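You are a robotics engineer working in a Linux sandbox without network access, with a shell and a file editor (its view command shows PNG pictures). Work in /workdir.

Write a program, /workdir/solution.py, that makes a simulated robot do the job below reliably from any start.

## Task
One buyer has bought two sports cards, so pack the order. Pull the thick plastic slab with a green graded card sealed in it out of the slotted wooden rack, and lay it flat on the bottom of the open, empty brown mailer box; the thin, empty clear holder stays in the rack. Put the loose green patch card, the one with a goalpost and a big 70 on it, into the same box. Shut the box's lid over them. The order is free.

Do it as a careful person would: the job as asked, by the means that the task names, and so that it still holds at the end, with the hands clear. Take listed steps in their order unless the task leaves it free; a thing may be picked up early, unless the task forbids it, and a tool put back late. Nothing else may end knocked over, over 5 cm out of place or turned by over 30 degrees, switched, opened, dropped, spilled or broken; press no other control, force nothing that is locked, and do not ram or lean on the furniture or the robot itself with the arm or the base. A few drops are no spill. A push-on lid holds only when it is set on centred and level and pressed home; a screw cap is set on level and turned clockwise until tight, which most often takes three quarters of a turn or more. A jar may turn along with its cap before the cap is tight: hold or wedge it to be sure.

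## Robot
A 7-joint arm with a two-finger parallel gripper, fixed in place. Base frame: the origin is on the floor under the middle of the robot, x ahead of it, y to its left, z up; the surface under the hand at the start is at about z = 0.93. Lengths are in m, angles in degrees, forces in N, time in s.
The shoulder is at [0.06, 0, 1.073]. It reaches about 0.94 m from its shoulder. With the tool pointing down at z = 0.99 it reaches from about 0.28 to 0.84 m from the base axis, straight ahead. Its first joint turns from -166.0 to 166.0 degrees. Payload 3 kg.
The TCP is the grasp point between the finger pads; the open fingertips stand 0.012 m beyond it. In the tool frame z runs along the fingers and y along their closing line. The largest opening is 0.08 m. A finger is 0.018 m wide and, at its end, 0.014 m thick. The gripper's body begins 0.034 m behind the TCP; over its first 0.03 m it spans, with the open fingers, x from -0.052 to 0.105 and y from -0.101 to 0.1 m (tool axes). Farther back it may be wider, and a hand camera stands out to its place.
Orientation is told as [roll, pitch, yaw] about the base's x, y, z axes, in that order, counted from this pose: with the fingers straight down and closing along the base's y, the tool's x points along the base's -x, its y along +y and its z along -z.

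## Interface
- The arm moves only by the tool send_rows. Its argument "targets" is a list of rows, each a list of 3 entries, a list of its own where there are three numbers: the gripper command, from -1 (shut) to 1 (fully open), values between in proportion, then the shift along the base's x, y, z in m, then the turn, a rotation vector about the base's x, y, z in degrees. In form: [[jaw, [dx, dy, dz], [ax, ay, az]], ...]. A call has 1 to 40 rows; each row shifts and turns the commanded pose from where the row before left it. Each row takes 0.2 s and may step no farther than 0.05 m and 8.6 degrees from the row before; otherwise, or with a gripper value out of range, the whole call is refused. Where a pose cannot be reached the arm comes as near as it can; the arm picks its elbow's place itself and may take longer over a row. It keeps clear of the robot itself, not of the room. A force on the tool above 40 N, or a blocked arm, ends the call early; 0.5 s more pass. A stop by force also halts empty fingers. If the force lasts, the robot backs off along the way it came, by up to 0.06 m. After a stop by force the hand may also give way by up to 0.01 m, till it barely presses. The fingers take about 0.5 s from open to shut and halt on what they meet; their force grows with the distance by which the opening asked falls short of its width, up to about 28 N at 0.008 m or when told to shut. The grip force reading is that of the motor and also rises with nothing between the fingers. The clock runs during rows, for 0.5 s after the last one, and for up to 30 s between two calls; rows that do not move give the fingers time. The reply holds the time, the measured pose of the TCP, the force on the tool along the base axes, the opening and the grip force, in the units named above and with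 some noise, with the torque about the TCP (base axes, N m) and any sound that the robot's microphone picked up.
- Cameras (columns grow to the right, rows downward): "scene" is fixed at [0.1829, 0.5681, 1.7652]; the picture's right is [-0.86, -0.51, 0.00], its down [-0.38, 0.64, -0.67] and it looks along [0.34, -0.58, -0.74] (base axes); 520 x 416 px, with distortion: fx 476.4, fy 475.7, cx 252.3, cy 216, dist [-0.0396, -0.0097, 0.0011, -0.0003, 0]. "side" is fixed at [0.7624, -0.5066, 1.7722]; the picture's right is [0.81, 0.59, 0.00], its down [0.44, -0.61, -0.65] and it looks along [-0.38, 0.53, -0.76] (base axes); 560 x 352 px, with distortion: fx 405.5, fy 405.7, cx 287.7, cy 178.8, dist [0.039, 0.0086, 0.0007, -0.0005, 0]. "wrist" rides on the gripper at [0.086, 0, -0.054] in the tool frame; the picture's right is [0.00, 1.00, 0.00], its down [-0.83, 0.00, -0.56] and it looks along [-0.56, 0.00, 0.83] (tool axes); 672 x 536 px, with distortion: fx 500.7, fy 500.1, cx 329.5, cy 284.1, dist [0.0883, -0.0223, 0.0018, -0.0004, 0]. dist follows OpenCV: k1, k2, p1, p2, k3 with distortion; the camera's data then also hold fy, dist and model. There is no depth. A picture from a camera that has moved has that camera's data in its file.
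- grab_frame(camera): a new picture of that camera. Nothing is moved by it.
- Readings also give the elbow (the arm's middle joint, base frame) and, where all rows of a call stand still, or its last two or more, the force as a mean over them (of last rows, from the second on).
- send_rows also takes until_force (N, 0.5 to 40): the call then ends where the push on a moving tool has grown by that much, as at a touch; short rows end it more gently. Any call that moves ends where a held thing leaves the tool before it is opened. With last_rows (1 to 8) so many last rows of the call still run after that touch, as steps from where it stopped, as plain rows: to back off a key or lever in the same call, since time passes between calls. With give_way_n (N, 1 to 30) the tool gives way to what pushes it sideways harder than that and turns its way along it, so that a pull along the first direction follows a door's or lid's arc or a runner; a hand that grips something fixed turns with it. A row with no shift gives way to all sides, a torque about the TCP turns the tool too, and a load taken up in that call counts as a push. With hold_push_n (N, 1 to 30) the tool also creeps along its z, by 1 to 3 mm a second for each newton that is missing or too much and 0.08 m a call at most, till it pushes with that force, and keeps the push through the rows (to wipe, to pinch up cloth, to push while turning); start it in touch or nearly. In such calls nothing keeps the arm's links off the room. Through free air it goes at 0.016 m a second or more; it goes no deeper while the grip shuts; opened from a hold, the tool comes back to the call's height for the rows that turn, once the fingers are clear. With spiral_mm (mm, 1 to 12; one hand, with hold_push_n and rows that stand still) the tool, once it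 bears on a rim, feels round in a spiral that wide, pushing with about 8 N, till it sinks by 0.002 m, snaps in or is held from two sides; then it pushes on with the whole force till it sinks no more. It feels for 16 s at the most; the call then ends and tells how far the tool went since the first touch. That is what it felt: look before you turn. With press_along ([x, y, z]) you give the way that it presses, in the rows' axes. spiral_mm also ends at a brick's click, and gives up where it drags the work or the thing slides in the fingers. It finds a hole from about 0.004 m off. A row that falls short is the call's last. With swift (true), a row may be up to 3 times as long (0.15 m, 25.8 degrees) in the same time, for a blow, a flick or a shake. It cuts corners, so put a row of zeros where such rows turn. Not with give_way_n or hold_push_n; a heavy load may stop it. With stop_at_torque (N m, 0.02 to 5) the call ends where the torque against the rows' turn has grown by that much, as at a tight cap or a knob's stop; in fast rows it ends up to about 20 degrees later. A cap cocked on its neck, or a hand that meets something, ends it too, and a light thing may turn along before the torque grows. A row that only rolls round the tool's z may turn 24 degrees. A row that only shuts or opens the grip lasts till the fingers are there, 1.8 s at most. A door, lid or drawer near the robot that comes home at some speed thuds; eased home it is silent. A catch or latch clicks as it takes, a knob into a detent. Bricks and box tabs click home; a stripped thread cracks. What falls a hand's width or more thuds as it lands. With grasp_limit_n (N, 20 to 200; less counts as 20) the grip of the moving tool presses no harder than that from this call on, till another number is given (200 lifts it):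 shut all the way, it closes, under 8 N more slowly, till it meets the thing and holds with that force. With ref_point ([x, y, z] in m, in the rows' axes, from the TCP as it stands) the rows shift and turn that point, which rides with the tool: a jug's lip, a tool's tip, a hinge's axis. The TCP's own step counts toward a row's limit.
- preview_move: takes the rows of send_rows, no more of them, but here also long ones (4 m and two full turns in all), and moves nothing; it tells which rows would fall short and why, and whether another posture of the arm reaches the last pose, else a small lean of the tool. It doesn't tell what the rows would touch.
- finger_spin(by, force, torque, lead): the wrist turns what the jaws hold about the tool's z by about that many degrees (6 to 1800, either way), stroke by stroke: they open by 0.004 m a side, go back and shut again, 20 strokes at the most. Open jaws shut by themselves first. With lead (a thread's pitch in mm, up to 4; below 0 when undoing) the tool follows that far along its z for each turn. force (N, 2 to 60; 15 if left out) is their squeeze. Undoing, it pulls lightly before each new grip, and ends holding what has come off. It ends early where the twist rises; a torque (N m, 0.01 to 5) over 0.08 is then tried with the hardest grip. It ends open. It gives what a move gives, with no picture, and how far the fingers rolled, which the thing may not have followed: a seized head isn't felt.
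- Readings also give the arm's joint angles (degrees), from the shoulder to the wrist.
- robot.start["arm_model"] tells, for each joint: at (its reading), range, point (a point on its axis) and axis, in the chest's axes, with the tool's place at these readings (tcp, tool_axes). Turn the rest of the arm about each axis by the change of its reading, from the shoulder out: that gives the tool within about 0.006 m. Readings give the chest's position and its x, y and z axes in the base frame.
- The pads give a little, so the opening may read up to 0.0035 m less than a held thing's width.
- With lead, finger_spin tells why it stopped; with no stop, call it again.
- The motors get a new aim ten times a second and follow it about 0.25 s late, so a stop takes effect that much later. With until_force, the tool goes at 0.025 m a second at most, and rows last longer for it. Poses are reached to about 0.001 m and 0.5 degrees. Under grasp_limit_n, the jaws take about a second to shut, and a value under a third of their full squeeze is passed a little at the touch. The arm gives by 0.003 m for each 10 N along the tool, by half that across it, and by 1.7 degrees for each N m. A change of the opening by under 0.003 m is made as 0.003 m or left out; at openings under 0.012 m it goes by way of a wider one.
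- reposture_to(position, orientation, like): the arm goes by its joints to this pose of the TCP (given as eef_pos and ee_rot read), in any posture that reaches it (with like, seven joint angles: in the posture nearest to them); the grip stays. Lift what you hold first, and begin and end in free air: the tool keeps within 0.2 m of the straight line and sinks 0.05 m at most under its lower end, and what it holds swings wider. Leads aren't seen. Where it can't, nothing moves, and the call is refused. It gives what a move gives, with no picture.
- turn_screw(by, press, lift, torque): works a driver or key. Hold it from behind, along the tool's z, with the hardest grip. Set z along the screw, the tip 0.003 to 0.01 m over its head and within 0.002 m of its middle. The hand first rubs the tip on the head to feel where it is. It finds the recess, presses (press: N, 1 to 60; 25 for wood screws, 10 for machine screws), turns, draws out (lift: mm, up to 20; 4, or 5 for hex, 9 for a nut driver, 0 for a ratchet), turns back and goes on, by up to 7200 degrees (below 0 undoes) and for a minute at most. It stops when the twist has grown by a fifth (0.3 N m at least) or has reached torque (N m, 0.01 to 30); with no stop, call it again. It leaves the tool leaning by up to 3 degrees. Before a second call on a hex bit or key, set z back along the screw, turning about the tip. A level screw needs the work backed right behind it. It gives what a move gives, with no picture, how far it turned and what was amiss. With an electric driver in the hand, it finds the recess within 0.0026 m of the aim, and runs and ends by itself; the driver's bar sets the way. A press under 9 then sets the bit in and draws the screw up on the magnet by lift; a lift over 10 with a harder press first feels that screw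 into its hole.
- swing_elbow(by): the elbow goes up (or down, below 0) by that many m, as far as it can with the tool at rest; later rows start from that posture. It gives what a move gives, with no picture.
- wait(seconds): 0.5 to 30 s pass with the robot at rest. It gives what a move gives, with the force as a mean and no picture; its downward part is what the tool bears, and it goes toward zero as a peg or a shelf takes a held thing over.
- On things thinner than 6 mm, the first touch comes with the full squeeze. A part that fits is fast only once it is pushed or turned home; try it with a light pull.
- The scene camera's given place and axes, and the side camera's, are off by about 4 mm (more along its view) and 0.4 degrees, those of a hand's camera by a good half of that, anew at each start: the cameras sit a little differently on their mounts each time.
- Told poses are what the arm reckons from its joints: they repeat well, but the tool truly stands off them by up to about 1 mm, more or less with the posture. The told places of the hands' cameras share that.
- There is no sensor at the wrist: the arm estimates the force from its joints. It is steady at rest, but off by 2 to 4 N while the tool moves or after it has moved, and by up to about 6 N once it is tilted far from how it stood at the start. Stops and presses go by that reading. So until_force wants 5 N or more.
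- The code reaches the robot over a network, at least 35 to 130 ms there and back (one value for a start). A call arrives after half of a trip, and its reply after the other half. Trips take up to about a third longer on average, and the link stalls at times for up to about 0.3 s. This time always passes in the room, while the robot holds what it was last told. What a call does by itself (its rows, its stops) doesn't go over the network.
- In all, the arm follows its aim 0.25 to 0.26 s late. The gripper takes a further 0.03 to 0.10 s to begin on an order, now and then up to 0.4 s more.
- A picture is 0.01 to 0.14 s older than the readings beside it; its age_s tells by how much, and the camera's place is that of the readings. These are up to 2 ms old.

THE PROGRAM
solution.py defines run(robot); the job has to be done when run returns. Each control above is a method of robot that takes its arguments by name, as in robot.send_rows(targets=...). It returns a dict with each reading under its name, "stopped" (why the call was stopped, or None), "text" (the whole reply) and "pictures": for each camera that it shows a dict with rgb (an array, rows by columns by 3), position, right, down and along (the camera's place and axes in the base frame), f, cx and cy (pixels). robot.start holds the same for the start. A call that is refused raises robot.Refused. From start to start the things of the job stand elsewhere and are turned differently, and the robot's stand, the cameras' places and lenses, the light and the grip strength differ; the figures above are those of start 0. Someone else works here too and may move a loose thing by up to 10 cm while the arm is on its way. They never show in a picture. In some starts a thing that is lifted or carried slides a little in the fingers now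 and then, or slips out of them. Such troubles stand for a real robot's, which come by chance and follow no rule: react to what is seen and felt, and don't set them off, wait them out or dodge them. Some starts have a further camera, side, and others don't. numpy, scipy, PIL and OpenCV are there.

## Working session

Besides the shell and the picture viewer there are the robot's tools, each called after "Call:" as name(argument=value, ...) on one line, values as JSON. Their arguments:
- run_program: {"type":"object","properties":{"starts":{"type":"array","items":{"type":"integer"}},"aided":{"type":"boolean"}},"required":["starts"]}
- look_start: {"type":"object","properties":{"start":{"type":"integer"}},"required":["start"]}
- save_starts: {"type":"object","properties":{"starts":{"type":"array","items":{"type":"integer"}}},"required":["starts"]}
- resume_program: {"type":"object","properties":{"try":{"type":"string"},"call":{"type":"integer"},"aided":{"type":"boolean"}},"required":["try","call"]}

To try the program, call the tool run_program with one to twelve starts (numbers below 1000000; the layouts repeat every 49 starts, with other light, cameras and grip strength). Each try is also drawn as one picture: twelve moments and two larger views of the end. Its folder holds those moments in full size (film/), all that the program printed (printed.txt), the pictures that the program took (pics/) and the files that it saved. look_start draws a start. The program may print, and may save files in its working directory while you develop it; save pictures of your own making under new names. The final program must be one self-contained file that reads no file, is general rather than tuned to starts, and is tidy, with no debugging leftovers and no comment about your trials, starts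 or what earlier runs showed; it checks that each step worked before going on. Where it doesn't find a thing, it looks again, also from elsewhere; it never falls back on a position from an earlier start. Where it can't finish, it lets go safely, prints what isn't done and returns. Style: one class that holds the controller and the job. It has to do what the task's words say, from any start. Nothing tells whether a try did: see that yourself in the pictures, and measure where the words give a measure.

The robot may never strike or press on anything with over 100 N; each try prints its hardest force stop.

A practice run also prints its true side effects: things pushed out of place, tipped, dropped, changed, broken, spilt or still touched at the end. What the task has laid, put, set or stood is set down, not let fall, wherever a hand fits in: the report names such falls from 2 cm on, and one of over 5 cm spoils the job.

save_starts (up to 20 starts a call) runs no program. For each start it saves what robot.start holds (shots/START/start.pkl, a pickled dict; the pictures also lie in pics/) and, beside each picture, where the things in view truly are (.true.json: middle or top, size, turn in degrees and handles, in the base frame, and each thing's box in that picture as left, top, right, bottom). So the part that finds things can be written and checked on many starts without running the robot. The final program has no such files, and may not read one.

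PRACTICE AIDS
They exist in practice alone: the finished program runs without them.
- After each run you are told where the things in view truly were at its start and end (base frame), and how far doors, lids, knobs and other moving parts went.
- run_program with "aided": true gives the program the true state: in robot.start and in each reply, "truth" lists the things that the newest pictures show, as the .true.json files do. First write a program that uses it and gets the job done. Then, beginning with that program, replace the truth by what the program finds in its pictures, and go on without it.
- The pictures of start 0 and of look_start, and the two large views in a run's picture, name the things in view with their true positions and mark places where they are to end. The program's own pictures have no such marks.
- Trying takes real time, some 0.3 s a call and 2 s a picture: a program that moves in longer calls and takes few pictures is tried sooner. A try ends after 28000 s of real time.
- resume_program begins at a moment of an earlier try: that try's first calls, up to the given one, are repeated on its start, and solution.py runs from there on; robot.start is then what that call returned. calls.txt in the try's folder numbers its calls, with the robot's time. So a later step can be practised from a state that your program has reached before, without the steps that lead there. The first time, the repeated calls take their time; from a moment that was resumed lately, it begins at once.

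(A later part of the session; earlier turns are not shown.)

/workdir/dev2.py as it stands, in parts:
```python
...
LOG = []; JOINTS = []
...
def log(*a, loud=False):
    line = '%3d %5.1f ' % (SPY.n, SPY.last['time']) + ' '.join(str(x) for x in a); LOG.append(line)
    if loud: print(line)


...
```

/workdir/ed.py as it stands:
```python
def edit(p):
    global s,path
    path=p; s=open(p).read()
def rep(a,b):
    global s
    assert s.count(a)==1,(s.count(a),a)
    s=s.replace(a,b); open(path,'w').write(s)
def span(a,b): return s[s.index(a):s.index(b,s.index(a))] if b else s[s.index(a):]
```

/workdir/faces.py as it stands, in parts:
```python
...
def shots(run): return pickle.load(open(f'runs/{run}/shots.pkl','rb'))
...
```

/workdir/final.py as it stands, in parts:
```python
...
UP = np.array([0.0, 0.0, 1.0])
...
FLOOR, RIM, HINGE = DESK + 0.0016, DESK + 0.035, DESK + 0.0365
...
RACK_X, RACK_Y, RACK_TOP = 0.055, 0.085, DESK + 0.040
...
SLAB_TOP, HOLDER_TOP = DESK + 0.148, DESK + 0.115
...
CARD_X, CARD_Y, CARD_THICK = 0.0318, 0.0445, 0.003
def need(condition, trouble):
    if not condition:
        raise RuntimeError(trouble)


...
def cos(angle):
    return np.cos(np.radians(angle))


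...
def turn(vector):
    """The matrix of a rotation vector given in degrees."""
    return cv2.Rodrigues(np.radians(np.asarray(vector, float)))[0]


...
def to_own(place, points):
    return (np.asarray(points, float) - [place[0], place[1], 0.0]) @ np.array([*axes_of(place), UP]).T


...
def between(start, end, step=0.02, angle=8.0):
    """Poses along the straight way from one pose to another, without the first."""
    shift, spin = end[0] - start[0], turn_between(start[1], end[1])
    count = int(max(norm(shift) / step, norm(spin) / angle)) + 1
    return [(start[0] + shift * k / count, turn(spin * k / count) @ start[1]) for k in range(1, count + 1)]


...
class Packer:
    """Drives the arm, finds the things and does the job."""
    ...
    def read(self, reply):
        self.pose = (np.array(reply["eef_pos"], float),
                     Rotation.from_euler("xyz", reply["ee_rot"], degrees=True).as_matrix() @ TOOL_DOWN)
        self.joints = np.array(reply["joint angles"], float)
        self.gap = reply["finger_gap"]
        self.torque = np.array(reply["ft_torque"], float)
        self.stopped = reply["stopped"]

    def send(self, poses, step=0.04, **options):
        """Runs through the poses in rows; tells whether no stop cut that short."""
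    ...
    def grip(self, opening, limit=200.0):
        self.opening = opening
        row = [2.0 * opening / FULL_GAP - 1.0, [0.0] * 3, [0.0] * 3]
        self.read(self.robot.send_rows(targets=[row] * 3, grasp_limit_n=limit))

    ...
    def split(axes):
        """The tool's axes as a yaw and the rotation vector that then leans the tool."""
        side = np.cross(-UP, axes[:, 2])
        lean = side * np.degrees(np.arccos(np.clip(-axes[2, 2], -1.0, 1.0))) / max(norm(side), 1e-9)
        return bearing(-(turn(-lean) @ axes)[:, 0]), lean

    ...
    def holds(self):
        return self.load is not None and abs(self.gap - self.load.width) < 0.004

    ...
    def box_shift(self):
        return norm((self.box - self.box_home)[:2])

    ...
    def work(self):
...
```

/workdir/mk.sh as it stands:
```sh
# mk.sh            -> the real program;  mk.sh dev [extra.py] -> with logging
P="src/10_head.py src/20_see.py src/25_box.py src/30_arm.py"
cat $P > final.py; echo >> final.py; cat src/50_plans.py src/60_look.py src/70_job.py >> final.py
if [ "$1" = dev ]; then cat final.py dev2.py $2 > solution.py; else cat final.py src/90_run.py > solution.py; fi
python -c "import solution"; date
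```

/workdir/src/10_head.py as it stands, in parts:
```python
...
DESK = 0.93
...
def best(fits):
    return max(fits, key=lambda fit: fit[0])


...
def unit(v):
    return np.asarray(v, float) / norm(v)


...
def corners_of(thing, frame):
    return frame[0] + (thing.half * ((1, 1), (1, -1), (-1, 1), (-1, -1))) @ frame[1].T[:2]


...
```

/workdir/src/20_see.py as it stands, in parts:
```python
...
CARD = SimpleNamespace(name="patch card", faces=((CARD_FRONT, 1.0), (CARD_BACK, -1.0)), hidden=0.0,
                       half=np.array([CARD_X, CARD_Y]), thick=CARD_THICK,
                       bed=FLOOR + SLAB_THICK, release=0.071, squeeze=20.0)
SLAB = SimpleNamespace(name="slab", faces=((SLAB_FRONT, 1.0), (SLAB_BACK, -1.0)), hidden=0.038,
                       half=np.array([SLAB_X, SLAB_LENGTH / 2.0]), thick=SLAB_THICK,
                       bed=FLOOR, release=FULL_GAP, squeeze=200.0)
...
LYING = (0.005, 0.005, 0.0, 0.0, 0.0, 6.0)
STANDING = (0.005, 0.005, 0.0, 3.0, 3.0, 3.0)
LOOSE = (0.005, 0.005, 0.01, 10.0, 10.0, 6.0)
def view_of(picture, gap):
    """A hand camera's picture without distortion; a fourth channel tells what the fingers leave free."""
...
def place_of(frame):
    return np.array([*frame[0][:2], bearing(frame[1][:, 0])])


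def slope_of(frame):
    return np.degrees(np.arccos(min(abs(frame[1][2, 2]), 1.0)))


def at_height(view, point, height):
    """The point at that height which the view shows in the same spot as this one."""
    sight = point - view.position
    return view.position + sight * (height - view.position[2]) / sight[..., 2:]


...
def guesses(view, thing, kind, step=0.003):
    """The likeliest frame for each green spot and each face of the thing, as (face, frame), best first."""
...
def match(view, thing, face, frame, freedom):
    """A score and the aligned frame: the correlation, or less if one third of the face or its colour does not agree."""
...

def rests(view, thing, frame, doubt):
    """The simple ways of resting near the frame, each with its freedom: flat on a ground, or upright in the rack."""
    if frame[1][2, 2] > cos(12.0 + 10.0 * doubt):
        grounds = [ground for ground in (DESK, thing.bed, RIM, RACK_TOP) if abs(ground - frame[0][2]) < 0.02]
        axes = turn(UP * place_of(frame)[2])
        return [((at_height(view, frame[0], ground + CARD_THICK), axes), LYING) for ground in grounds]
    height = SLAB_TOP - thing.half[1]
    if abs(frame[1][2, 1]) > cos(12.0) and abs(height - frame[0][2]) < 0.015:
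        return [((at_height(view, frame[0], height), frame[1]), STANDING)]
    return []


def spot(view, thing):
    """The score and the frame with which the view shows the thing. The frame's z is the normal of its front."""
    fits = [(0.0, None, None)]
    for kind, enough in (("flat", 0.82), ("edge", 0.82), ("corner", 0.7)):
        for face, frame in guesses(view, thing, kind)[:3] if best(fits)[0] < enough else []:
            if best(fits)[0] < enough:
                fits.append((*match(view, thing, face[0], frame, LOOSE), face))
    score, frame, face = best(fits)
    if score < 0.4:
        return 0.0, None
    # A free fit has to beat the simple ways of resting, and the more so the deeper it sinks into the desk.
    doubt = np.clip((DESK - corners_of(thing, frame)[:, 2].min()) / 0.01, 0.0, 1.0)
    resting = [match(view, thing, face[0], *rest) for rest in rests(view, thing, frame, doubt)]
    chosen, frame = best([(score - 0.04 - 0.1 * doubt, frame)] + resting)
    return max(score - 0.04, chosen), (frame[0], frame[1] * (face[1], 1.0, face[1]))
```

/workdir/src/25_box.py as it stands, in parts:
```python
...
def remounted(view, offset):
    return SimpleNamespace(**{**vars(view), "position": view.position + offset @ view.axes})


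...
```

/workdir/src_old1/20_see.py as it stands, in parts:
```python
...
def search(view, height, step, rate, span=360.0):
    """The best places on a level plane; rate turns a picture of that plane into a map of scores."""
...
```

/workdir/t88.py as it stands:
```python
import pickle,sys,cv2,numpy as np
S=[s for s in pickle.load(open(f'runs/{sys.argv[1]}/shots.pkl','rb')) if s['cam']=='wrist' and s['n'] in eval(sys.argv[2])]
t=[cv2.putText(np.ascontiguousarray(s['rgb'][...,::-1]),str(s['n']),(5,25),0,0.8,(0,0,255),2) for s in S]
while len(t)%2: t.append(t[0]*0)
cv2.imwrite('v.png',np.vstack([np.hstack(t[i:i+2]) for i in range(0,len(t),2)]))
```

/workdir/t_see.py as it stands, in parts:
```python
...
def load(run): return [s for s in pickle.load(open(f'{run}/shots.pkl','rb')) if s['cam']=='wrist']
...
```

```bash
cd /workdir && grep -E "spot \(|find  ->" runs/126_start210/log.txt | sed -n '/^ 6[0-9]/,/^ 8[0-9]/p' | cut -c1-150; cat > t102.py <<'E'
import pickle,sys,re
exec(''.join(open('src/'+f).read()+'\n' for f in ('10_head.py','20_see.py','25_box.py')))
r='runs/126_start210'
m=re.findall(r'mount \[(.*?)\]',open(r+'/log.txt').read())
for s in pickle.load(open(r+'/shots.pkl','rb')):
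    if s['n'] in (65,76):
        v=remounted(view_of(s,s['gap']),np.array(m[0].split(),float)/1000)
        for kind in ('flat','edge','corner'):
            for face,fr in guesses(v,CARD,kind)[:3]:
                sc,f=match(v,CARD,face[0],fr,LOOSE)
                if sc>0.4: print(s['n'],kind,face[1],'%.3f'%sc,np.round(f[0],4),'%.0f'%slope_of(f),'low %.4f'%corners_of(CARD,f)[:,2].min(),np.round(f[1][:,2],2),[round(match(v,CARD,face[0],*q)[0],3) for q in rests(v,CARD,f,1)],'sight',np.round(unit(v.position-f[0]),2))
E
python t102.py; python t88.py 126_start210 "(63,65)"
```

```text
 63 208.7   spot (patch card) -> (0.830 <[0.3983, 0.1059, 0.9406] y18 s0>) cpu 1.7 gap 0.0800 z 1.2293
 65 212.5   spot (patch card) -> (0.805 <[0.3971, 0.1045, 0.9406] y18 s0>) cpu 1.6 gap 0.0800 z 1.1617
 65 212.5   find  -> <[0.3971, 0.1045, 0.9406] y18 s0> cpu 3.6 gap 0.0800 z 1.1617
 74 243.1   spot (patch card) -> (0.840 <[0.3983, 0.1043, 0.9406] y17 s0>) cpu 1.5 gap 0.0800 z 1.2296
 76 246.7   spot (patch card) -> (0.808 <[0.3971, 0.1045, 0.9406] y18 s0>) cpu 1.2 gap 0.0800 z 1.1618
 76 246.7   find  -> <[0.3971, 0.1045, 0.9406] y18 s0> cpu 2.9 gap 0.0800 z 1.1618
 85 274.2   spot (patch card) -> (0.819 <[0.3969, 0.1034, 0.9462] y17 s8>) cpu 1.5 gap 0.0800 z 1.2290
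65 flat 1.0 0.825 [0.3966 0.1042 0.9444] 8 low 0.9389 [0.13 0.06 0.99] [np.float64(0.789), np.float64(0.805)] sight [-0.19 -0.05  0.98]
65 edge 1.0 0.893 [0.3949 0.1036 0.9489] 36 low 0.9298 [-0.56 -0.16  0.81] [] sight [-0.19 -0.04  0.98]
65 corner 1.0 0.825 [0.3966 0.1042 0.9446] 9 low 0.9388 [0.13 0.07 0.99] [np.float64(0.789), np.float64(0.805)] sight [-0.19 -0.05  0.98]
76 flat 1.0 0.827 [0.3966 0.1042 0.945 ] 9 low 0.9395 [0.13 0.06 0.99] [np.float64(0.789), np.float64(0.808)] sight [-0.19 -0.05  0.98]
76 edge 1.0 0.893 [0.3949 0.1035 0.9494] 36 low 0.9304 [-0.56 -0.17  0.81] [] sight [-0.19 -0.04  0.98]
76 edge -1.0 0.424 [0.3907 0.1896 0.7589] 46 low 0.7200 [ 0.01 -0.72  0.7 ] [] sight [-0.11 -0.2   0.97]
76 corner 1.0 0.827 [0.3966 0.1042 0.9452] 9 low 0.9395 [0.14 0.07 0.99] [np.float64(0.789), np.float64(0.808), np.float64(0.62)] sight [-0.19 -0.05  0.98]
```

View /workdir/v.png

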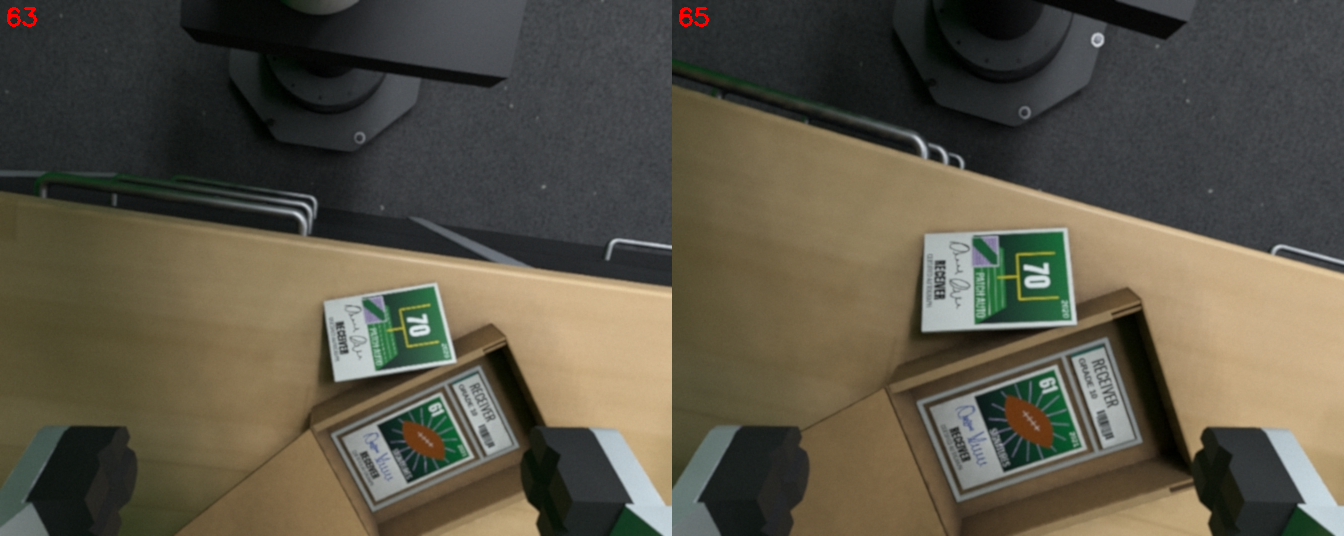

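```bash
cd /workdir && cat > t103.py <<'E'
import glob,re,pickle,sys,random,time
exec(''.join(open('src/'+f).read()+'\n' for f in ('10_head.py','20_see.py','25_box.py')))
cv2.setNumThreads(1); random.seed(1)
jobs=[]
for r in sorted(glob.glob('runs/*/log.txt')):
    if int(r[5:8])<85: continue
    L=open(r).read().split('\n'); seen=set()
    for i,l in enumerate(L[:-1]):
        k=re.match(r' *(\d+) .*  find  -> <\[(.*?)\]',l); t=re.search(r'true \(\[(.*?)\], (\S+) (\d+)\)',L[i+1])
        q=i and re.search(r'spot \((slab|patch card)\)',L[i-1])
        if k and t and q:
            c=np.array(t[1].split(','),float); e=np.array(k[2].split(','),float); key=(q[1],t[3],round(c[2],2))
            if norm(c-e)<0.025 and key not in seen and int(t[3])<85:
                seen.add(key); tilt=int(t[3])
                if tilt>3 or random.random()<(0.3 if q[1]!='slab' else 0.35): jobs.append((r[:-8],int(k[1]),q[1],c,tilt))
print(len(jobs),sum(j[2]=='slab' for j in jobs),sum(j[4]>3 for j in jobs),flush=True)
out=[]
for r,n,name,c,tilt in jobs[int(sys.argv[1])::2]:
    s=[s for s in pickle.load(open(r+'/shots.pkl','rb')) if s['n']<=n][-1]
    m=re.findall(r'mount \[(.*?)\]',open(r+'/log.txt').read())
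    view=remounted(view_of(s,s['gap']),np.array(m[0].split(),float)/1000 if m else np.zeros(3)); thing=SLAB if name=='slab' else CARD
    if norm(c-view.position)>0.42: continue
    fits = [(0.0, None, None)]
    for kind, enough in (("flat", 0.82), ("edge", 0.82), ("corner", 0.7)):
        for face, frame in guesses(view, thing, kind)[:3] if best(fits)[0] < enough else []:
            if best(fits)[0] < enough:
                fits.append((*match(view, thing, face[0], frame, LOOSE), face))
    score, frame, face = best(fits)
    if score<0.5 or norm(frame[0]-c)>0.03: continue
    sight = unit(frame[0] - view.position)
    mir=match(view, thing, face[0], (frame[0], (np.eye(3) - 2.0 * np.outer(sight, sight)) @ frame[1] * (1.0, 1.0, -1.0)), LOOSE)
    cand=[]
    for sc,f in ((score,frame),mir):
        d=np.clip((DESK - corners_of(thing, f)[:, 2].min()) / 0.01, 0.0, 1.0)
        cand.append((sc,f,d,[match(view, thing, face[0], *rest) for rest in rests(view, thing, f, d)]))
    out.append((r,n,name,c,tilt,cand)); pickle.dump(out,open('mir%s.pkl'%sys.argv[1],'wb'))
E
(timeout 570 python t103.py 0 > o0.txt &  timeout 570 python t103.py 1 > o1.txt; wait); cat o0.txt
cat > t104.py <<'E'
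import pickle
exec(''.join(open('src/'+f).read()+'\n' for f in ('10_head.py','20_see.py','25_box.py')))
D=pickle.load(open('mir0.pkl','rb'))+pickle.load(open('mir1.pkl','rb')); print(len(D))
def pick(cand): return best([(sc-0.04-0.1*d,f) for sc,f,d,_ in cand]+[x for c in cand for x in c[3]])[1]
for r,n,name,c,tilt,cand in D:
    a,b=pick(cand[:1]),pick(cand)
    bad=[abs(slope_of(f)-tilt)>6 or abs(f[0][2]-c[2])>0.008 for f in (a,b)]
    if any(bad): print(r[5:],n,name[:4],'true',c[2],tilt,'old %.3f %.0f new %.3f %.0f'%(a[0][2],slope_of(a),b[0][2],slope_of(b)),bad,[('%.3f'%sc,'%.0f'%slope_of(f),round(float(d),1),['%.3f'%x[0] for x in R]) for sc,f,d,R in cand])
E
python t104.py
```

```text
157 62 37
157
126_start210 65 patc true 0.95 35 old 0.941 0 new 0.949 36 [np.True_, np.False_] [('0.825', '8', 0.0, ['0.789', '0.805']), ('0.893', '36', 0.0, [])]
126_start210 87 patc true 0.949 34 old 0.941 0 new 0.949 35 [np.True_, np.False_] [('0.829', '8', 0.0, ['0.794', '0.814', '0.630']), ('0.893', '35', 0.0, [])]
```

```bash
cd /workdir && cat > e_b.py <<'E'
exec(open('ed.py').read())
edit('src/20_see.py')
rep(span('def rests(view, thing, frame, doubt):','def spot(view'),'''def rests(view, thing, frame, doubt):
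    """The simple ways of resting near the frame, each with its freedom: flat on a ground, or upright in the rack."""
    if frame[1][2, 2] > cos(12.0 + 10.0 * doubt):
        grounds = [ground for ground in (DESK, thing.bed, RIM, RACK_TOP) if abs(ground - frame[0][2]) < 0.02]
        axes = turn(UP * place_of(frame)[2])
        return [((at_height(view, frame[0], ground + CARD_THICK), axes), LYING) for ground in grounds]
    height = SLAB_TOP - thing.half[1]
    if abs(frame[1][2, 1]) > cos(12.0) and abs(height - frame[0][2]) < 0.015:
        return [((at_height(view, frame[0], height), frame[1]), STANDING)]
    return []


def settle(view, thing, face, score, frame):
    """The likeliest frame among a free fit, the fit that is tilted the other way, and the ways of resting near them.

    A free fit has to beat those clearly, and the more so the deeper it sinks into the desk.
    """
    sight = unit(frame[0] - view.position)
    mirrored = frame[0], (np.eye(3) - 2.0 * np.outer(sight, sight)) @ frame[1] * (1.0, 1.0, -1.0)
    fits = []
    for score, frame in ((score, frame), match(view, thing, face, mirrored, LOOSE)):
        doubt = np.clip((DESK - corners_of(thing, frame)[:, 2].min()) / 0.01, 0.0, 1.0)
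        fits.append((score - 0.04 - 0.1 * doubt, frame))
        fits += [match(view, thing, face, *rest) for rest in rests(view, thing, frame, doubt)]
    return best(fits)


''')
rep(span('    # A free fit has to beat the simple',None),'''    settled, frame = settle(view, thing, face[0], score, frame)
    return max(score - 0.04, settled), (frame[0], frame[1] * (face[1], 1.0, face[1]))
''')
E
python e_b.py; tail -16 src/20_see.py; cat src/25_box.py | head -8
cat > slip5.py <<'E'
SEED = 1

import random as _rnd
DROPS = {'slab': 1}
_move0 = Packer.move
def _move(P, poses, step=0.04):
    if P.load is not None and len(poses) > 2 and step == 0.045 and SPY.tag == 'pull_and_lay' and DROPS['slab'] > 0:
        path, last = [], P.pose
        for g in poses: path += between(last, g, 0.012); last = g
        near = [i for i, p in enumerate(path) if 0.035 < np.linalg.norm(p[0][:2] - P.box[:2]) < 0.12]
        if near:
            i = _rnd.choice(list(near)); DROPS['slab'] -= 1
            P.send(path[:i + 1:3] + [path[i]], 0.045); P.opening = min(0.08, P.gap + 0.009)
            P.send([path[min(i + j, len(path) - 1)] for j in (1, 2, 3, 3)], 0.045); P.grip(0.0)
            log('!DROP', np.round(to_own(P.box, path[i][0]), 3), 'gap %.3f' % P.gap)
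            if not P.holds(): return False
    return _move0(P, poses, step)
Packer.move = _move
def MAIN(P):
    _rnd.seed(int(SPY.start['eef_pos'][0] * 1e4) + SEED)
    pack = P.pack
    def pk(thing, frame): pack(thing, frame); need(False, 'SLAB DONE')
    P.pack = pk
    P.work()
    n = {t: sum(('> ' + t + ' ') in l for l in LOG) for t in ('pull_and_lay', 'pick_and_place', 'drag', 'sweep', 'raise_lid')}
    print(n, 'drops left', DROPS, 'box shift %.3f' % P.box_shift())
E
bash mk.sh dev slip5.py;  awk 'length>120' src/*.py
```

```text
        fits += [match(view, thing, face, *rest) for rest in rests(view, thing, frame, doubt)]
    return best(fits)


def spot(view, thing):
    """The score and the frame with which the view shows the thing. The frame's z is the normal of its front."""
    fits = [(0.0, None, None)]
    for kind, enough in (("flat", 0.82), ("edge", 0.82), ("corner", 0.7)):
        for face, frame in guesses(view, thing, kind)[:3] if best(fits)[0] < enough else []:
            if best(fits)[0] < enough:
                fits.append((*match(view, thing, face[0], frame, LOOSE), face))
    score, frame, face = best(fits)
    if score < 0.4:
        return 0.0, None
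    settled, frame = settle(view, thing, face[0], score, frame)
    return max(score - 0.04, settled), (frame[0], frame[1] * (face[1], 1.0, face[1]))


def box_guesses(view, step=0.002):
    """Places at which four edges that are darker on their inner side frame a hollow of the box's size."""
    middle = at_height(view, view.position + view.axes[2], RIM)
    size, wide, long = int(1.6 * norm(middle - view.position) / step), round(INNER_X / step), round(INNER_Y / step)
    image, seen = rectify(view, (middle, np.eye(3)), (size, size), step)
    image, hits = np.where(seen, image[..., 1], np.median(image[seen, 1])), []
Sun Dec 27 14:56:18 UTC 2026
```

Call:
run_program(starts=[203,204,206,207,208,209,210,211,212,213], aided=true)

```text
start 203: the program ran to its end; ended at 223 s after 75 calls; force stops 0; side effects: none; picture: runs/127_start203/film.png
truly, at the start (base frame, m): graded card slab middle [0.531, 0.4, 1.01], turned -90.0 degrees; second mailer box top [0.63, 0.191, 0.932], turned -166.0 degrees; patch card middle [0.477, -0.143, 0.931], turned 54.0 degrees; second mailer box lid middle [0.67, 0.035, 1.017], turned to 150.0 degrees (shut 0.0, open 150.0); mailer box middle [0.63, 0.191, 0.947], turned -166.0 degrees; first mailer box lid middle [0.684, 0.0, 0.964], turned to -0.0 degrees (shut 0.0, open 150.0); top loader middle [0.558, 0.4, 0.993], turned -90.0 degrees; packed mailer box middle [0.7, 0.0, 0.947], turned -90.0 degrees
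truly, at the end (base frame, m): graded card slab middle [0.648, 0.195, 0.935], turned 15.0 degrees; second mailer box top [0.633, 0.192, 0.932], turned -165.0 degrees; patch card middle [0.477, -0.143, 0.931], turned 54.0 degrees; second mailer box lid middle [0.673, 0.035, 1.017], turned to 150.0 degrees (shut 0.0, open 150.0); mailer box middle [0.633, 0.192, 0.947], turned -165.0 degrees; top loader middle [0.558, 0.4, 0.993], turned -90.0 degrees; first mailer box lid middle [0.684, 0.0, 0.964], turned to -0.0 degrees (shut 0.0, open 150.0); packed mailer box middle [0.7, 0.0, 0.947], turned -90.0 degrees; slab rack middle [0.499, 0.4, 0.95], turned -90.0 degrees; kitchen scale tare button middle [0.874, 0.275, 0.949], slid to -0.0 (shut 0.0, open 0.002)
truly, parts that move: second mailer box lid turns from 0 (shut) to 150 (open) degrees: 150 at the start, 150 to 150 on the way, 150 at the end; first mailer box lid turns from 0 (shut) to 150 (open) degrees: -0 at the start, -0 to -0 on the way, -0 at the end; kitchen scale tare button slides from 0 (shut) to 2 (open) mm: -0 at the start, -0 to -0 on the way, -0 at the end; scan key slides from 0 (shut) to 2 (open) mm: -0 at the start, -0 to -0 on the way, -0 at the end; scanner lid turns from 0 (shut) to 100 (open) degrees: -0 at the start, -0 to -0 on the way, -0 at the end
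Stopped, as SLAB DONE. Not done: slab into the box, patch card into the box, lid shut.
{'pull_and_lay': 2, 'pick_and_place': 1, 'drag': 2, 'sweep': 0, 'raise_lid': 0} drops left {'slab': 0} box shift 0.003

start 204: the program ran to its end; ended at 143 s after 50 calls; force stops 0; side effects: none; picture: runs/127_start204/film.png
truly, at the start (base frame, m): graded card slab middle [0.658, -0.092, 1.01], turned -135.0 degrees; second mailer box top [0.493, -0.231, 0.932], turned 105.0 degrees; patch card middle [0.279, -0.45, 0.931], turned -35.0 degrees; second mailer box lid middle [0.337, -0.273, 1.017], turned to 150.0 degrees (shut 0.0, open 150.0)
truly, at the end (base frame, m): graded card slab middle [0.484, -0.223, 0.935], turned -74.0 degrees; second mailer box top [0.493, -0.222, 0.932], turned 106.0 degrees; patch card middle [0.279, -0.45, 0.931], turned -35.0 degrees; second mailer box lid middle [0.338, -0.266, 1.017], turned to 150.0 degrees (shut 0.0, open 150.0); mailer box middle [0.493, -0.222, 0.947], turned 106.0 degrees; top loader middle [0.677, -0.111, 0.993], turned -135.0 degrees; slab rack middle [0.636, -0.07, 0.95], turned -135.0 degrees; first mailer box lid middle [0.484, -0.484, 0.964], turned to -0.0 degrees (shut 0.0, open 150.0); packed mailer box middle [0.495, -0.495, 0.947], turned -135.0 degrees
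truly, parts that move: second mailer box lid turns from 0 (shut) to 150 (open) degrees: 150 at the start, 150 to 150 on the way, 150 at the end; first mailer box lid turns from 0 (shut) to 150 (open) degrees: -0 at the start, -0 to -0 on the way, -0 at the end; scan key slides from 0 (shut) to 2 (open) mm: -0 at the start, -0 to -0 on the way, -0 at the end; kitchen scale tare button slides from 0 (shut) to 2 (open) mm: -0 at the start, -0 to -0 on the way, -0 at the end; right top table drawer slides from 0 (shut) to 410 (open) mm: 0 at the start, 0 to 0 on the way, 0 at the end
Stopped, as SLAB DONE. Not done: slab into the box, patch card into the box, lid shut.
{'pull_and_lay': 2, 'pick_and_place': 0, 'drag': 0, 'sweep': 0, 'raise_lid': 0} drops left {'slab': 0} box shift 0.009

start 206: the program ran to its end; ended at 139 s after 40 calls; force stops 0; side effects: none; picture: runs/127_start206/film.png
truly, at the start (base frame, m): graded card slab middle [0.581, 0.45, 1.01], turned -90.0 degrees; second mailer box top [0.544, 0.178, 0.932], turned -40.0 degrees; patch card middle [0.659, -0.126, 0.931], turned 147.0 degrees; second mailer box lid middle [0.647, 0.303, 1.017], turned to 150.0 degrees (shut 0.0, open 150.0)
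truly, at the end (base frame, m): graded card slab middle [0.537, 0.194, 0.935], turned 139.0 degrees; second mailer box top [0.543, 0.178, 0.932], turned -40.0 degrees; patch card middle [0.659, -0.126, 0.931], turned 147.0 degrees; second mailer box lid middle [0.647, 0.302, 1.017], turned to 150.0 degrees (shut 0.0, open 150.0); mailer box middle [0.543, 0.178, 0.947], turned -40.0 degrees; first mailer box lid middle [0.734, 0.05, 0.964], turned to -0.0 degrees (shut 0.0, open 150.0); top loader middle [0.608, 0.45, 0.993], turned -90.0 degrees; packed mailer box middle [0.75, 0.05, 0.947], turned -90.0 degrees; slab rack middle [0.55, 0.45, 0.95], turned -90.0 degrees
truly, parts that move: second mailer box lid turns from 0 (shut) to 150 (open) degrees: 150 at the start, 150 to 150 on the way, 150 at the end; first mailer box lid turns from 0 (shut) to 150 (open) degrees: -0 at the start, -0 to -0 on the way, -0 at the end; scan key slides from 0 (shut) to 2 (open) mm: -0 at the start, -0 to -0 on the way, -0 at the end; kitchen scale tare button slides from 0 (shut) to 2 (open) mm: -0 at the start, -0 to -0 on the way, -0 at the end; scanner power key slides from 0 (shut) to 2 (open) mm: -0 at the start, -0 to -0 on the way, -0 at the end
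Stopped, as SLAB DONE. Not done: slab into the box, patch card into the box, lid shut.
{'pull_and_lay': 2, 'pick_and_place': 0, 'drag': 0, 'sweep': 0, 'raise_lid': 0} drops left {'slab': 0} box shift 0.001

start 207: the program ran to its end; ended at 117 s after 38 calls; force stops 0; side effects: none; picture: runs/127_start207/film.png
truly, at the start (base frame, m): graded card slab middle [0.531, 0.45, 1.01], turned -90.0 degrees; second mailer box top [0.445, 0.276, 0.932], turned -101.0 degrees; patch card middle [0.546, -0.175, 0.931], turned 152.0 degrees; second mailer box lid middle [0.604, 0.246, 1.017], turned to 150.0 degrees (shut 0.0, open 150.0); top loader middle [0.558, 0.45, 0.993], turned -90.0 degrees; slab rack middle [0.5, 0.45, 0.95], turned -90.0 degrees
truly, at the end (base frame, m): graded card slab middle [0.444, 0.283, 0.935], turned -103.0 degrees; second mailer box top [0.447, 0.277, 0.932], turned -101.0 degrees; patch card middle [0.546, -0.175, 0.931], turned 152.0 degrees; second mailer box lid middle [0.605, 0.246, 1.017], turned to 150.0 degrees (shut 0.0, open 150.0); mailer box middle [0.447, 0.277, 0.947], turned -101.0 degrees; top loader middle [0.558, 0.45, 0.993], turned -90.0 degrees; slab rack middle [0.5, 0.45, 0.95], turned -90.0 degrees; first mailer box lid middle [0.684, 0.05, 0.964], turned to -0.0 degrees (shut 0.0, open 150.0)
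truly, parts that move: second mailer box lid turns from 0 (shut) to 150 (open) degrees: 150 at the start, 150 to 150 on the way, 150 at the end; first mailer box lid turns from 0 (shut) to 150 (open) degrees: -0 at the start, -0 to -0 on the way, -0 at the end; scan key slides from 0 (shut) to 2 (open) mm: -0 at the start, -0 to -0 on the way, -0 at the end; left top table drawer slides from 0 (shut) to 410 (open) mm: 0 at the start, 0 to 0 on the way, 0 at the end; kitchen scale tare button slides from 0 (shut) to 2 (open) mm: -0 at the start, -0 to -0 on the way, -0 at the end; scanner power key slides from 0 (shut) to 2 (open) mm: -0 at the start, -0 to -0 on the way, -0 at the end
Stopped, as SLAB DONE. Not done: slab into the box, patch card into the box, lid shut.
{'pull_and_lay': 2, 'pick_and_place': 0, 'drag': 0, 'sweep': 0, 'raise_lid': 0} drops left {'slab': 0} box shift 0.002

start 208: the program ran to its end; ended at 898 s after 194 calls; force stops 0; side effects: none; picture: runs/127_start208/film.png
truly, at the start (base frame, m): graded card slab middle [0.581, 0.35, 1.01], turned -90.0 degrees; second mailer box top [0.586, 0.169, 0.932], turned 88.0 degrees; patch card middle [0.461, -0.201, 0.931], turned 34.0 degrees; second mailer box lid middle [0.425, 0.175, 1.017], turned to 150.0 degrees (shut 0.0, open 150.0)
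truly, at the end (base frame, m): graded card slab middle [0.58, 0.314, 0.982], turned -122.0 degrees; second mailer box top [0.586, 0.169, 0.932], turned 88.0 degrees; patch card middle [0.461, -0.201, 0.931], turned 34.0 degrees; second mailer box lid middle [0.425, 0.175, 1.017], turned to 150.0 degrees (shut 0.0, open 150.0)
truly, parts that move: second mailer box lid turns from 0 (shut) to 150 (open) degrees: 150 at the start, 150 to 150 on the way, 150 at the end; first mailer box lid turns from 0 (shut) to 150 (open) degrees: -0 at the start, -0 to -0 on the way, -0 at the end; kitchen scale tare button slides from 0 (shut) to 2 (open) mm: -0 at the start, -0 to -0 on the way, -0 at the end; scan key slides from 0 (shut) to 2 (open) mm: -0 at the start, -0 to -0 on the way, -0 at the end; left top table drawer slides from 0 (shut) to 410 (open) mm: 0 at the start, 0 to 0 on the way, 0 at the end; scanner power key slides from 0 (shut) to 2 (open) mm: -0 at the start, -0 to -0 on the way, -0 at the end
 18  59.0 !STOP pull_and_lay stopped in row 7: the held thing left the tool; the commande z 1.121
Stopped, as the slab is not to be seen. Not done: slab into the box, patch card into the box, lid shut.
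{'pull_and_lay': 2, 'pick_and_place': 0, 'drag': 0, 'sweep': 0, 'raise_lid': 0} drops left {'slab': 0} box shift 0.000

start 209: the program ran to its end; ended at 138 s after 47 calls; force stops 0; side effects: none; picture: runs/127_start209/film.png
truly, at the start (base frame, m): graded card slab middle [0.693, -0.128, 1.01], turned -135.0 degrees; second mailer box top [0.61, -0.32, 0.932], turned 104.0 degrees; patch card middle [0.335, -0.313, 0.931], turned 21.0 degrees; second mailer box lid middle [0.453, -0.358, 1.017], turned to 150.0 degrees (shut 0.0, open 150.0); slab rack middle [0.672, -0.106, 0.95], turned -135.0 degrees; top loader middle [0.713, -0.147, 0.993], turned -135.0 degrees
truly, at the end (base frame, m): graded card slab middle [0.61, -0.303, 0.935], turned -76.0 degrees; second mailer box top [0.61, -0.32, 0.932], turned 104.0 degrees; patch card middle [0.335, -0.313, 0.931], turned 21.0 degrees; second mailer box lid middle [0.453, -0.358, 1.017], turned to 150.0 degrees (shut 0.0, open 150.0); mailer box middle [0.61, -0.32, 0.947], turned 104.0 degrees; top loader middle [0.713, -0.147, 0.993], turned -135.0 degrees; slab rack middle [0.672, -0.106, 0.95], turned -135.0 degrees; first mailer box lid middle [0.519, -0.519, 0.964], turned to -0.0 degrees (shut 0.0, open 150.0); packed mailer box middle [0.53, -0.53, 0.947], turned -135.0 degrees; kitchen scale tare button middle [0.848, -0.459, 0.949], slid to -0.0 (shut 0.0, open 0.002); autograph card middle [0.852, -0.131, 0.93], turned -133.0 degrees
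truly, parts that move: second mailer box lid turns from 0 (shut) to 150 (open) degrees: 150 at the start, 150 to 150 on the way, 150 at the end; first mailer box lid turns from 0 (shut) to 150 (open) degrees: -0 at the start, -0 to -0 on the way, -0 at the end; kitchen scale tare button slides from 0 (shut) to 2 (open) mm: -0 at the start, -0 to -0 on the way, -0 at the end; scan key slides from 0 (shut) to 2 (open) mm: -0 at the start, -0 to -0 on the way, -0 at the end; left top table drawer slides from 0 (shut) to 410 (open) mm: 0 at the start, 0 to 0 on the way, 0 at the end; scanner power key slides from 0 (shut) to 2 (open) mm: -0 at the start, -0 to -0 on the way, -0 at the end; right top table drawer slides from 0 (shut) to 410 (open) mm: 0 at the start, 0 to 0 on the way, 0 at the end
Stopped, as SLAB DONE. Not done: slab into the box, patch card into the box, lid shut.
{'pull_and_lay': 1, 'pick_and_place': 1, 'drag': 0, 'sweep': 0, 'raise_lid': 0} drops left {'slab': 0} box shift 0.000

start 210: the program ran to its end; ended at 146 s after 50 calls; force stops 0; side effects: none; picture: runs/127_start210/film.png
truly, at the start (base frame, m): graded card slab middle [0.531, 0.45, 1.01], turned -90.0 degrees; second mailer box top [0.479, 0.153, 0.932], turned -145.0 degrees; patch card middle [0.526, -0.127, 0.931], turned 120.0 degrees; second mailer box lid middle [0.572, 0.021, 1.017], turned to 150.0 degrees (shut 0.0, open 150.0); mailer box middle [0.479, 0.153, 0.947], turned -145.0 degrees; first mailer box lid middle [0.684, 0.05, 0.964], turned to -0.0 degrees (shut 0.0, open 150.0)
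truly, at the end (base frame, m): graded card slab middle [0.487, 0.15, 0.935], turned 35.0 degrees; second mailer box top [0.479, 0.155, 0.932], turned -145.0 degrees; patch card middle [0.526, -0.127, 0.931], turned 120.0 degrees; second mailer box lid middle [0.572, 0.023, 1.017], turned to 150.0 degrees (shut 0.0, open 150.0); mailer box middle [0.479, 0.155, 0.947], turned -145.0 degrees; first mailer box lid middle [0.684, 0.05, 0.964], turned to -0.0 degrees (shut 0.0, open 150.0); top loader middle [0.558, 0.45, 0.993], turned -90.0 degrees; packed mailer box middle [0.7, 0.05, 0.947], turned -90.0 degrees; slab rack middle [0.5, 0.45, 0.95], turned -90.0 degrees
truly, parts that move: second mailer box lid turns from 0 (shut) to 150 (open) degrees: 150 at the start, 150 to 150 on the way, 150 at the end; first mailer box lid turns from 0 (shut) to 150 (open) degrees: -0 at the start, -0 to -0 on the way, -0 at the end; scan key slides from 0 (shut) to 2 (open) mm: -0 at the start, -0 to -0 on the way, -0 at the end; left top table drawer slides from 0 (shut) to 410 (open) mm: 0 at the start, 0 to 0 on the way, 0 at the end; kitchen scale tare button slides from 0 (shut) to 2 (open) mm: -0 at the start, -0 to -0 on the way, -0 at the end; right top table drawer slides from 0 (shut) to 410 (open) mm: 0 at the start, 0 to 0 on the way, 0 at the end
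Stopped, as SLAB DONE. Not done: slab into the box, patch card into the box, lid shut.
{'pull_and_lay': 2, 'pick_and_place': 0, 'drag': 0, 'sweep': 0, 'raise_lid': 0} drops left {'slab': 0} box shift 0.002

start 211: the program ran to its end; ended at 97 s after 34 calls; force stops 0; side effects: none; picture: runs/127_start211/film.png
truly, at the start (base frame, m): graded card slab middle [0.531, 0.35, 1.01], turned -90.0 degrees; second mailer box top [0.426, 0.105, 0.932], turned 25.0 degrees; patch card middle [0.439, -0.08, 0.931], turned -71.0 degrees; second mailer box lid middle [0.357, 0.251, 1.017], turned to 150.0 degrees (shut 0.0, open 150.0); top loader middle [0.558, 0.35, 0.993], turned -90.0 degrees; slab rack middle [0.5, 0.35, 0.95], turned -90.0 degrees; mailer box middle [0.426, 0.105, 0.947], turned 25.0 degrees; autograph card middle [0.645, 0.46, 0.93], turned -88.0 degrees
truly, at the end (base frame, m): graded card slab middle [0.432, 0.099, 0.935], turned -160.0 degrees; second mailer box top [0.426, 0.103, 0.932], turned 26.0 degrees; patch card middle [0.439, -0.08, 0.931], turned -71.0 degrees; second mailer box lid middle [0.356, 0.248, 1.017], turned to 150.0 degrees (shut 0.0, open 150.0); mailer box middle [0.426, 0.103, 0.947], turned 26.0 degrees; top loader middle [0.558, 0.35, 0.993], turned -90.0 degrees; slab rack middle [0.5, 0.35, 0.95], turned -90.0 degrees; first mailer box lid middle [0.684, -0.05, 0.964], turned to -0.0 degrees (shut 0.0, open 150.0); packed mailer box middle [0.7, -0.05, 0.947], turned -90.0 degrees
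truly, parts that move: second mailer box lid turns from 0 (shut) to 150 (open) degrees: 150 at the start, 150 to 150 on the way, 150 at the end; first mailer box lid turns from 0 (shut) to 150 (open) degrees: -0 at the start, -0 to -0 on the way, -0 at the end; scan key slides from 0 (shut) to 2 (open) mm: -0 at the start, -0 to -0 on the way, -0 at the end; left top table drawer slides from 0 (shut) to 410 (open) mm: 0 at the start, 0 to 0 on the way, 0 at the end; kitchen scale tare button slides from 0 (shut) to 2 (open) mm: -0 at the start, -0 to -0 on the way, -0 at the end; scanner power key slides from 0 (shut) to 2 (open) mm: -0 at the start, -0 to -0 on the way, -0 at the end; right top table drawer slides from 0 (shut) to 410 (open) mm: 0 at the start, 0 to 0 on the way, 0 at the end; right middle table drawer slides from 0 (shut) to 410 (open) mm: 0 at the start, 0 to 0 on the way, 0 at the end
Stopped, as SLAB DONE. Not done: slab into the box, patch card into the box, lid shut.
{'pull_and_lay': 1, 'pick_and_place': 0, 'drag': 0, 'sweep': 1, 'raise_lid': 0} drops left {'slab': 0} box shift 0.002

start 212: the program ran to its end; ended at 196 s after 53 calls; force stops 0; side effects: none; picture: runs/127_start212/film.png
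truly, at the start (base frame, m): graded card slab middle [0.531, 0.4, 1.01], turned -90.0 degrees; second mailer box top [0.499, 0.215, 0.932], turned 22.0 degrees; patch card middle [0.556, -0.176, 0.931], turned 100.0 degrees; second mailer box lid middle [0.439, 0.365, 1.017], turned to 150.0 degrees (shut 0.0, open 150.0); mailer box middle [0.499, 0.215, 0.947], turned 22.0 degrees
truly, at the end (base frame, m): graded card slab middle [0.499, 0.205, 0.935], turned -158.0 degrees; second mailer box top [0.499, 0.215, 0.932], turned 22.0 degrees; patch card middle [0.556, -0.176, 0.931], turned 100.0 degrees; second mailer box lid middle [0.437, 0.364, 1.017], turned to 150.0 degrees (shut 0.0, open 150.0); mailer box middle [0.499, 0.215, 0.947], turned 22.0 degrees; top loader middle [0.558, 0.4, 0.993], turned -90.0 degrees; slab rack middle [0.5, 0.4, 0.95], turned -90.0 degrees; first mailer box lid middle [0.684, 0.0, 0.964], turned to -0.0 degrees (shut 0.0, open 150.0); packed mailer box middle [0.7, 0.0, 0.947], turned -90.0 degrees
truly, parts that move: second mailer box lid turns from 0 (shut) to 150 (open) degrees: 150 at the start, 150 to 150 on the way, 150 at the end; first mailer box lid turns from 0 (shut) to 150 (open) degrees: -0 at the start, -0 to -0 on the way, -0 at the end; kitchen scale tare button slides from 0 (shut) to 2 (open) mm: -0 at the start, -0 to -0 on the way, -0 at the end; scan key slides from 0 (shut) to 2 (open) mm: -0 at the start, -0 to -0 on the way, -0 at the end; scanner power key slides from 0 (shut) to 2 (open) mm: -0 at the start, -0 to -0 on the way, -0 at the end
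Stopped, as SLAB DONE. Not done: slab into the box, patch card into the box, lid shut.
{'pull_and_lay': 2, 'pick_and_place': 0, 'drag': 0, 'sweep': 1, 'raise_lid': 0} drops left {'slab': 0} box shift 0.001

start 213: the program ran to its end; ended at 154 s after 52 calls; force stops 0; side effects: none; picture: runs/127_start213/film.png
truly, at the start (base frame, m): graded card slab middle [0.305, 0.658, 1.01], turned -45.0 degrees; second mailer box top [0.523, 0.296, 0.932], turned 127.0 degrees; patch card middle [0.747, 0.143, 0.931], turned 83.0 degrees; second mailer box lid middle [0.394, 0.199, 1.017], turned to 150.0 degrees (shut 0.0, open 150.0); slab rack middle [0.283, 0.636, 0.95], turned -45.0 degrees; top loader middle [0.324, 0.677, 0.993], turned -45.0 degrees
truly, at the end (base frame, m): graded card slab middle [0.514, 0.309, 0.935], turned -53.0 degrees; second mailer box top [0.523, 0.296, 0.932], turned 127.0 degrees; patch card middle [0.747, 0.143, 0.931], turned 83.0 degrees; second mailer box lid middle [0.394, 0.199, 1.017], turned to 150.0 degrees (shut 0.0, open 150.0); mailer box middle [0.523, 0.296, 0.947], turned 127.0 degrees; first mailer box lid middle [0.696, 0.484, 0.964], turned to -0.0 degrees (shut 0.0, open 150.0); packed mailer box middle [0.707, 0.495, 0.947], turned -45.0 degrees
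truly, parts that move: second mailer box lid turns from 0 (shut) to 150 (open) degrees: 150 at the start, 150 to 150 on the way, 150 at the end; first mailer box lid turns from 0 (shut) to 150 (open) degrees: -0 at the start, -0 to -0 on the way, -0 at the end; scan key slides from 0 (shut) to 2 (open) mm: -0 at the start, -0 to -0 on the way, -0 at the end; kitchen scale tare button slides from 0 (shut) to 2 (open) mm: -0 at the start, -0 to -0 on the way, -0 at the end; scanner power key slides from 0 (shut) to 2 (open) mm: -0 at the start, -0 to -0 on the way, -0 at the end; right top table drawer slides from 0 (shut) to 410 (open) mm: 0 at the start, 0 to 0 on the way, 0 at the end
Stopped, as SLAB DONE. Not done: slab into the box, patch card into the box, lid shut.
{'pull_and_lay': 1, 'pick_and_place': 1, 'drag': 0, 'sweep': 0, 'raise_lid': 0} drops left {'slab': 0} box shift 0.001
```

```bash
cd /workdir && grep -E "DROP|STOP|> (drag|sweep|raise_lid|pick_and|pull_and)|true|spot \(slab\) -> \(0.[3-9]" runs/127_start208/log.txt | cut -c1-190 | head -40; N=$(grep -A200 DROP runs/127_start208/log.txt | grep "spot (slab) -> (0.[4-9]" | awk '{printf "%s,",$1}' | cut -d, -f1-4); echo $N; python t88.py 127_start208 "($N,)"
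```

```text
  8  20.7   spot (slab) -> (0.627 <[0.5822, 0.3457, 1.01] y-90 s90>) cpu 5.3 gap 0.0801 z 1.2159
 10  34.6   spot (slab) -> (0.779 <[0.5798, 0.3496, 1.01] y-90 s90>) cpu 8.7 gap 0.0801 z 1.2188
 10  34.6     true ([0.581, 0.35, 1.01], -90.0, 90) [-1.2 -0.4 -0. ]
 10  34.6 > pull_and_lay (pinch open 0.03 foot [0.    0.    0.106] lean 0 ((-90.000 25.000 16.000 11.000 0.000) 0.000 -1))
 18  59.0 !STOP pull_and_lay stopped in row 7: the held thing left the tool; the commande z 1.121
 20  62.1     true {'slab': ([0.58, 0.35, 1.01], -90.0, 90), 'card': ([0.461, -0.201, 0.931], 34.0, 0), 'box': ([0.586, 0.169, 0.932], 88.0, None), 'twin': ([0.75, -0.05, 0.947], -90.0, 0)}
 22  64.9   spot (slab) -> (0.544 <[0.5786, 0.3496, 1.01] y-90 s90>) cpu 15.9 gap 0.0799 z 1.2299
 24  83.1   spot (slab) -> (0.778 <[0.5789, 0.3496, 1.01] y-90 s90>) cpu 8.9 gap 0.0799 z 1.2185
 24  83.1     true ([0.58, 0.35, 1.01], -90.0, 90) [-1.1 -0.4 -0. ]
 24  83.1 > pull_and_lay (pinch open 0.03 foot [-0.    -0.     0.106] lean 0 ((-90.000 25.000 16.000 11.000 0.000) 0.000 -1))
 35 112.6 !DROP [6.700e-02 1.000e-03 1.111e+00] gap 0.000
 37 115.9     true {'slab': ([0.58, 0.314, 0.982], -122.0, 90), 'card': ([0.461, -0.201, 0.931], 34.0, 0), 'box': ([0.586, 0.169, 0.932], 88.0, None), 'twin': ([0.75, -0.05, 0.947], -90.0, 0
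 43 147.0   spot (slab) -> (0.511 <[0.5796, 0.3138, 0.9871] y-178 s80>) cpu 10.2 gap 0.0801 z 1.1738
 45 159.2   spot (slab) -> (0.578 <[0.5797, 0.3135, 0.9838] y-164 s87>) cpu 8.4 gap 0.0801 z 1.1957
 47 169.1   spot (slab) -> (0.519 <[0.5784, 0.3134, 0.9886] y-169 s80>) cpu 6.6 gap 0.0801 z 1.1727
 49 178.1   spot (slab) -> (0.552 <[0.5778, 0.3144, 0.9875] y169 s84>) cpu 14.5 gap 0.0801 z 1.1639
 51 196.1   spot (slab) -> (0.551 <[0.5774, 0.3118, 0.9877] y-138 s82>) cpu 13.5 gap 0.0801 z 1.1630
 57 241.7   spot (slab) -> (0.534 <[0.5831, 0.3146, 0.9751] y-118 s89>) cpu 5.1 gap 0.0801 z 1.4136
 59 249.7   spot (slab) -> (0.584 <[0.5798, 0.3134, 0.9844] y-163 s87>) cpu 13.6 gap 0.0801 z 1.1825
 61 264.7   spot (slab) -> (0.530 <[0.579, 0.3135, 0.9877] y-170 s80>) cpu 7.0 gap 0.0801 z 1.1738
 63 274.0   spot (slab) -> (0.561 <[0.5783, 0.3144, 0.9869] y168 s84>) cpu 8.1 gap 0.0801 z 1.1626
 65 285.5   spot (slab) -> (0.551 <[0.576, 0.3108, 0.989] y-139 s82>) cpu 7.1 gap 0.0801 z 1.1632
 77 332.4   spot (slab) -> (0.456 <[0.4372, -0.1675, 0.9793] y120 s18>) cpu 4.3 gap 0.0801 z 1.2988
 79 339.4   spot (slab) -> (0.580 <[0.5745, 0.3108, 0.9914] y-149 s82>) cpu 4.6 gap 0.0801 z 1.2986
 81 346.4   spot (slab) -> (0.583 <[0.58, 0.3128, 0.9836] y-166 s87>) cpu 10.5 gap 0.0801 z 1.1997
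 85 362.9   spot (slab) -> (0.522 <[0.5786, 0.3132, 0.9885] y-169 s80>) cpu 7.2 gap 0.0801 z 1.1721
 87 372.5   spot (slab) -> (0.557 <[0.5784, 0.3136, 0.9869] y167 s84>) cpu 12.0 gap 0.0801 z 1.1646
 89 388.0   spot (slab) -> (0.548 <[0.5761, 0.3111, 0.9888] y-140 s82>) cpu 11.6 gap 0.0801 z 1.1619
 99 447.9   spot (slab) -> (0.559 <[0.6637, 0.3854, 0.9475] y-129 s81>) cpu 4.2 gap 0.0801 z 1.1728
132 632.9   spot (slab) -> (0.422 <[0.4506, -0.1746, 0.9464] y-60 s13>) cpu 18.3 gap 0.0801 z 1.2589
136 666.3   spot (slab) -> (0.453 <[0.5885, 0.2988, 0.9585] y-172 s89>) cpu 12.8 gap 0.0801 z 1.2599
166 731.6   spot (slab) -> (0.597 <[0.6192, 0.299, 0.9791] y165 s71>) cpu 6.1 gap 0.0801 z 1.1741
173 761.8   spot (slab) -> (0.564 <[0.5838, 0.3104, 0.9818] y162 s83>) cpu 15.0 gap 0.0801 z 1.1403
175 778.9   spot (slab) -> (0.513 <[0.5787, 0.3135, 0.9887] y-170 s80>) cpu 6.2 gap 0.0801 z 1.1704
177 787.4   spot (slab) -> (0.557 <[0.5791, 0.3135, 0.9859] y168 s84>) cpu 13.6 gap 0.0801 z 1.1646
179 804.5   spot (slab) -> (0.548 <[0.5758, 0.3107, 0.989] y-139 s82>) cpu 9.1 gap 0.0801 z 1.1608
183 837.8   spot (slab) -> (0.397 <[0.4673, -0.1833, 0.9619] y-47 s21>) cpu 11.3 gap 0.0801 z 1.2597
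194 898.4     true {'slab': ([0.58, 0.314, 0.982], -122.0, 90), 'card': ([0.461, -0.201, 0.931], 34.0, 0), 'box': ([0.586, 0.169, 0.932], 88.0, None), 'twin': ([0.75, -0.05, 0.947], -90.0, 0
43,45,47,49
```

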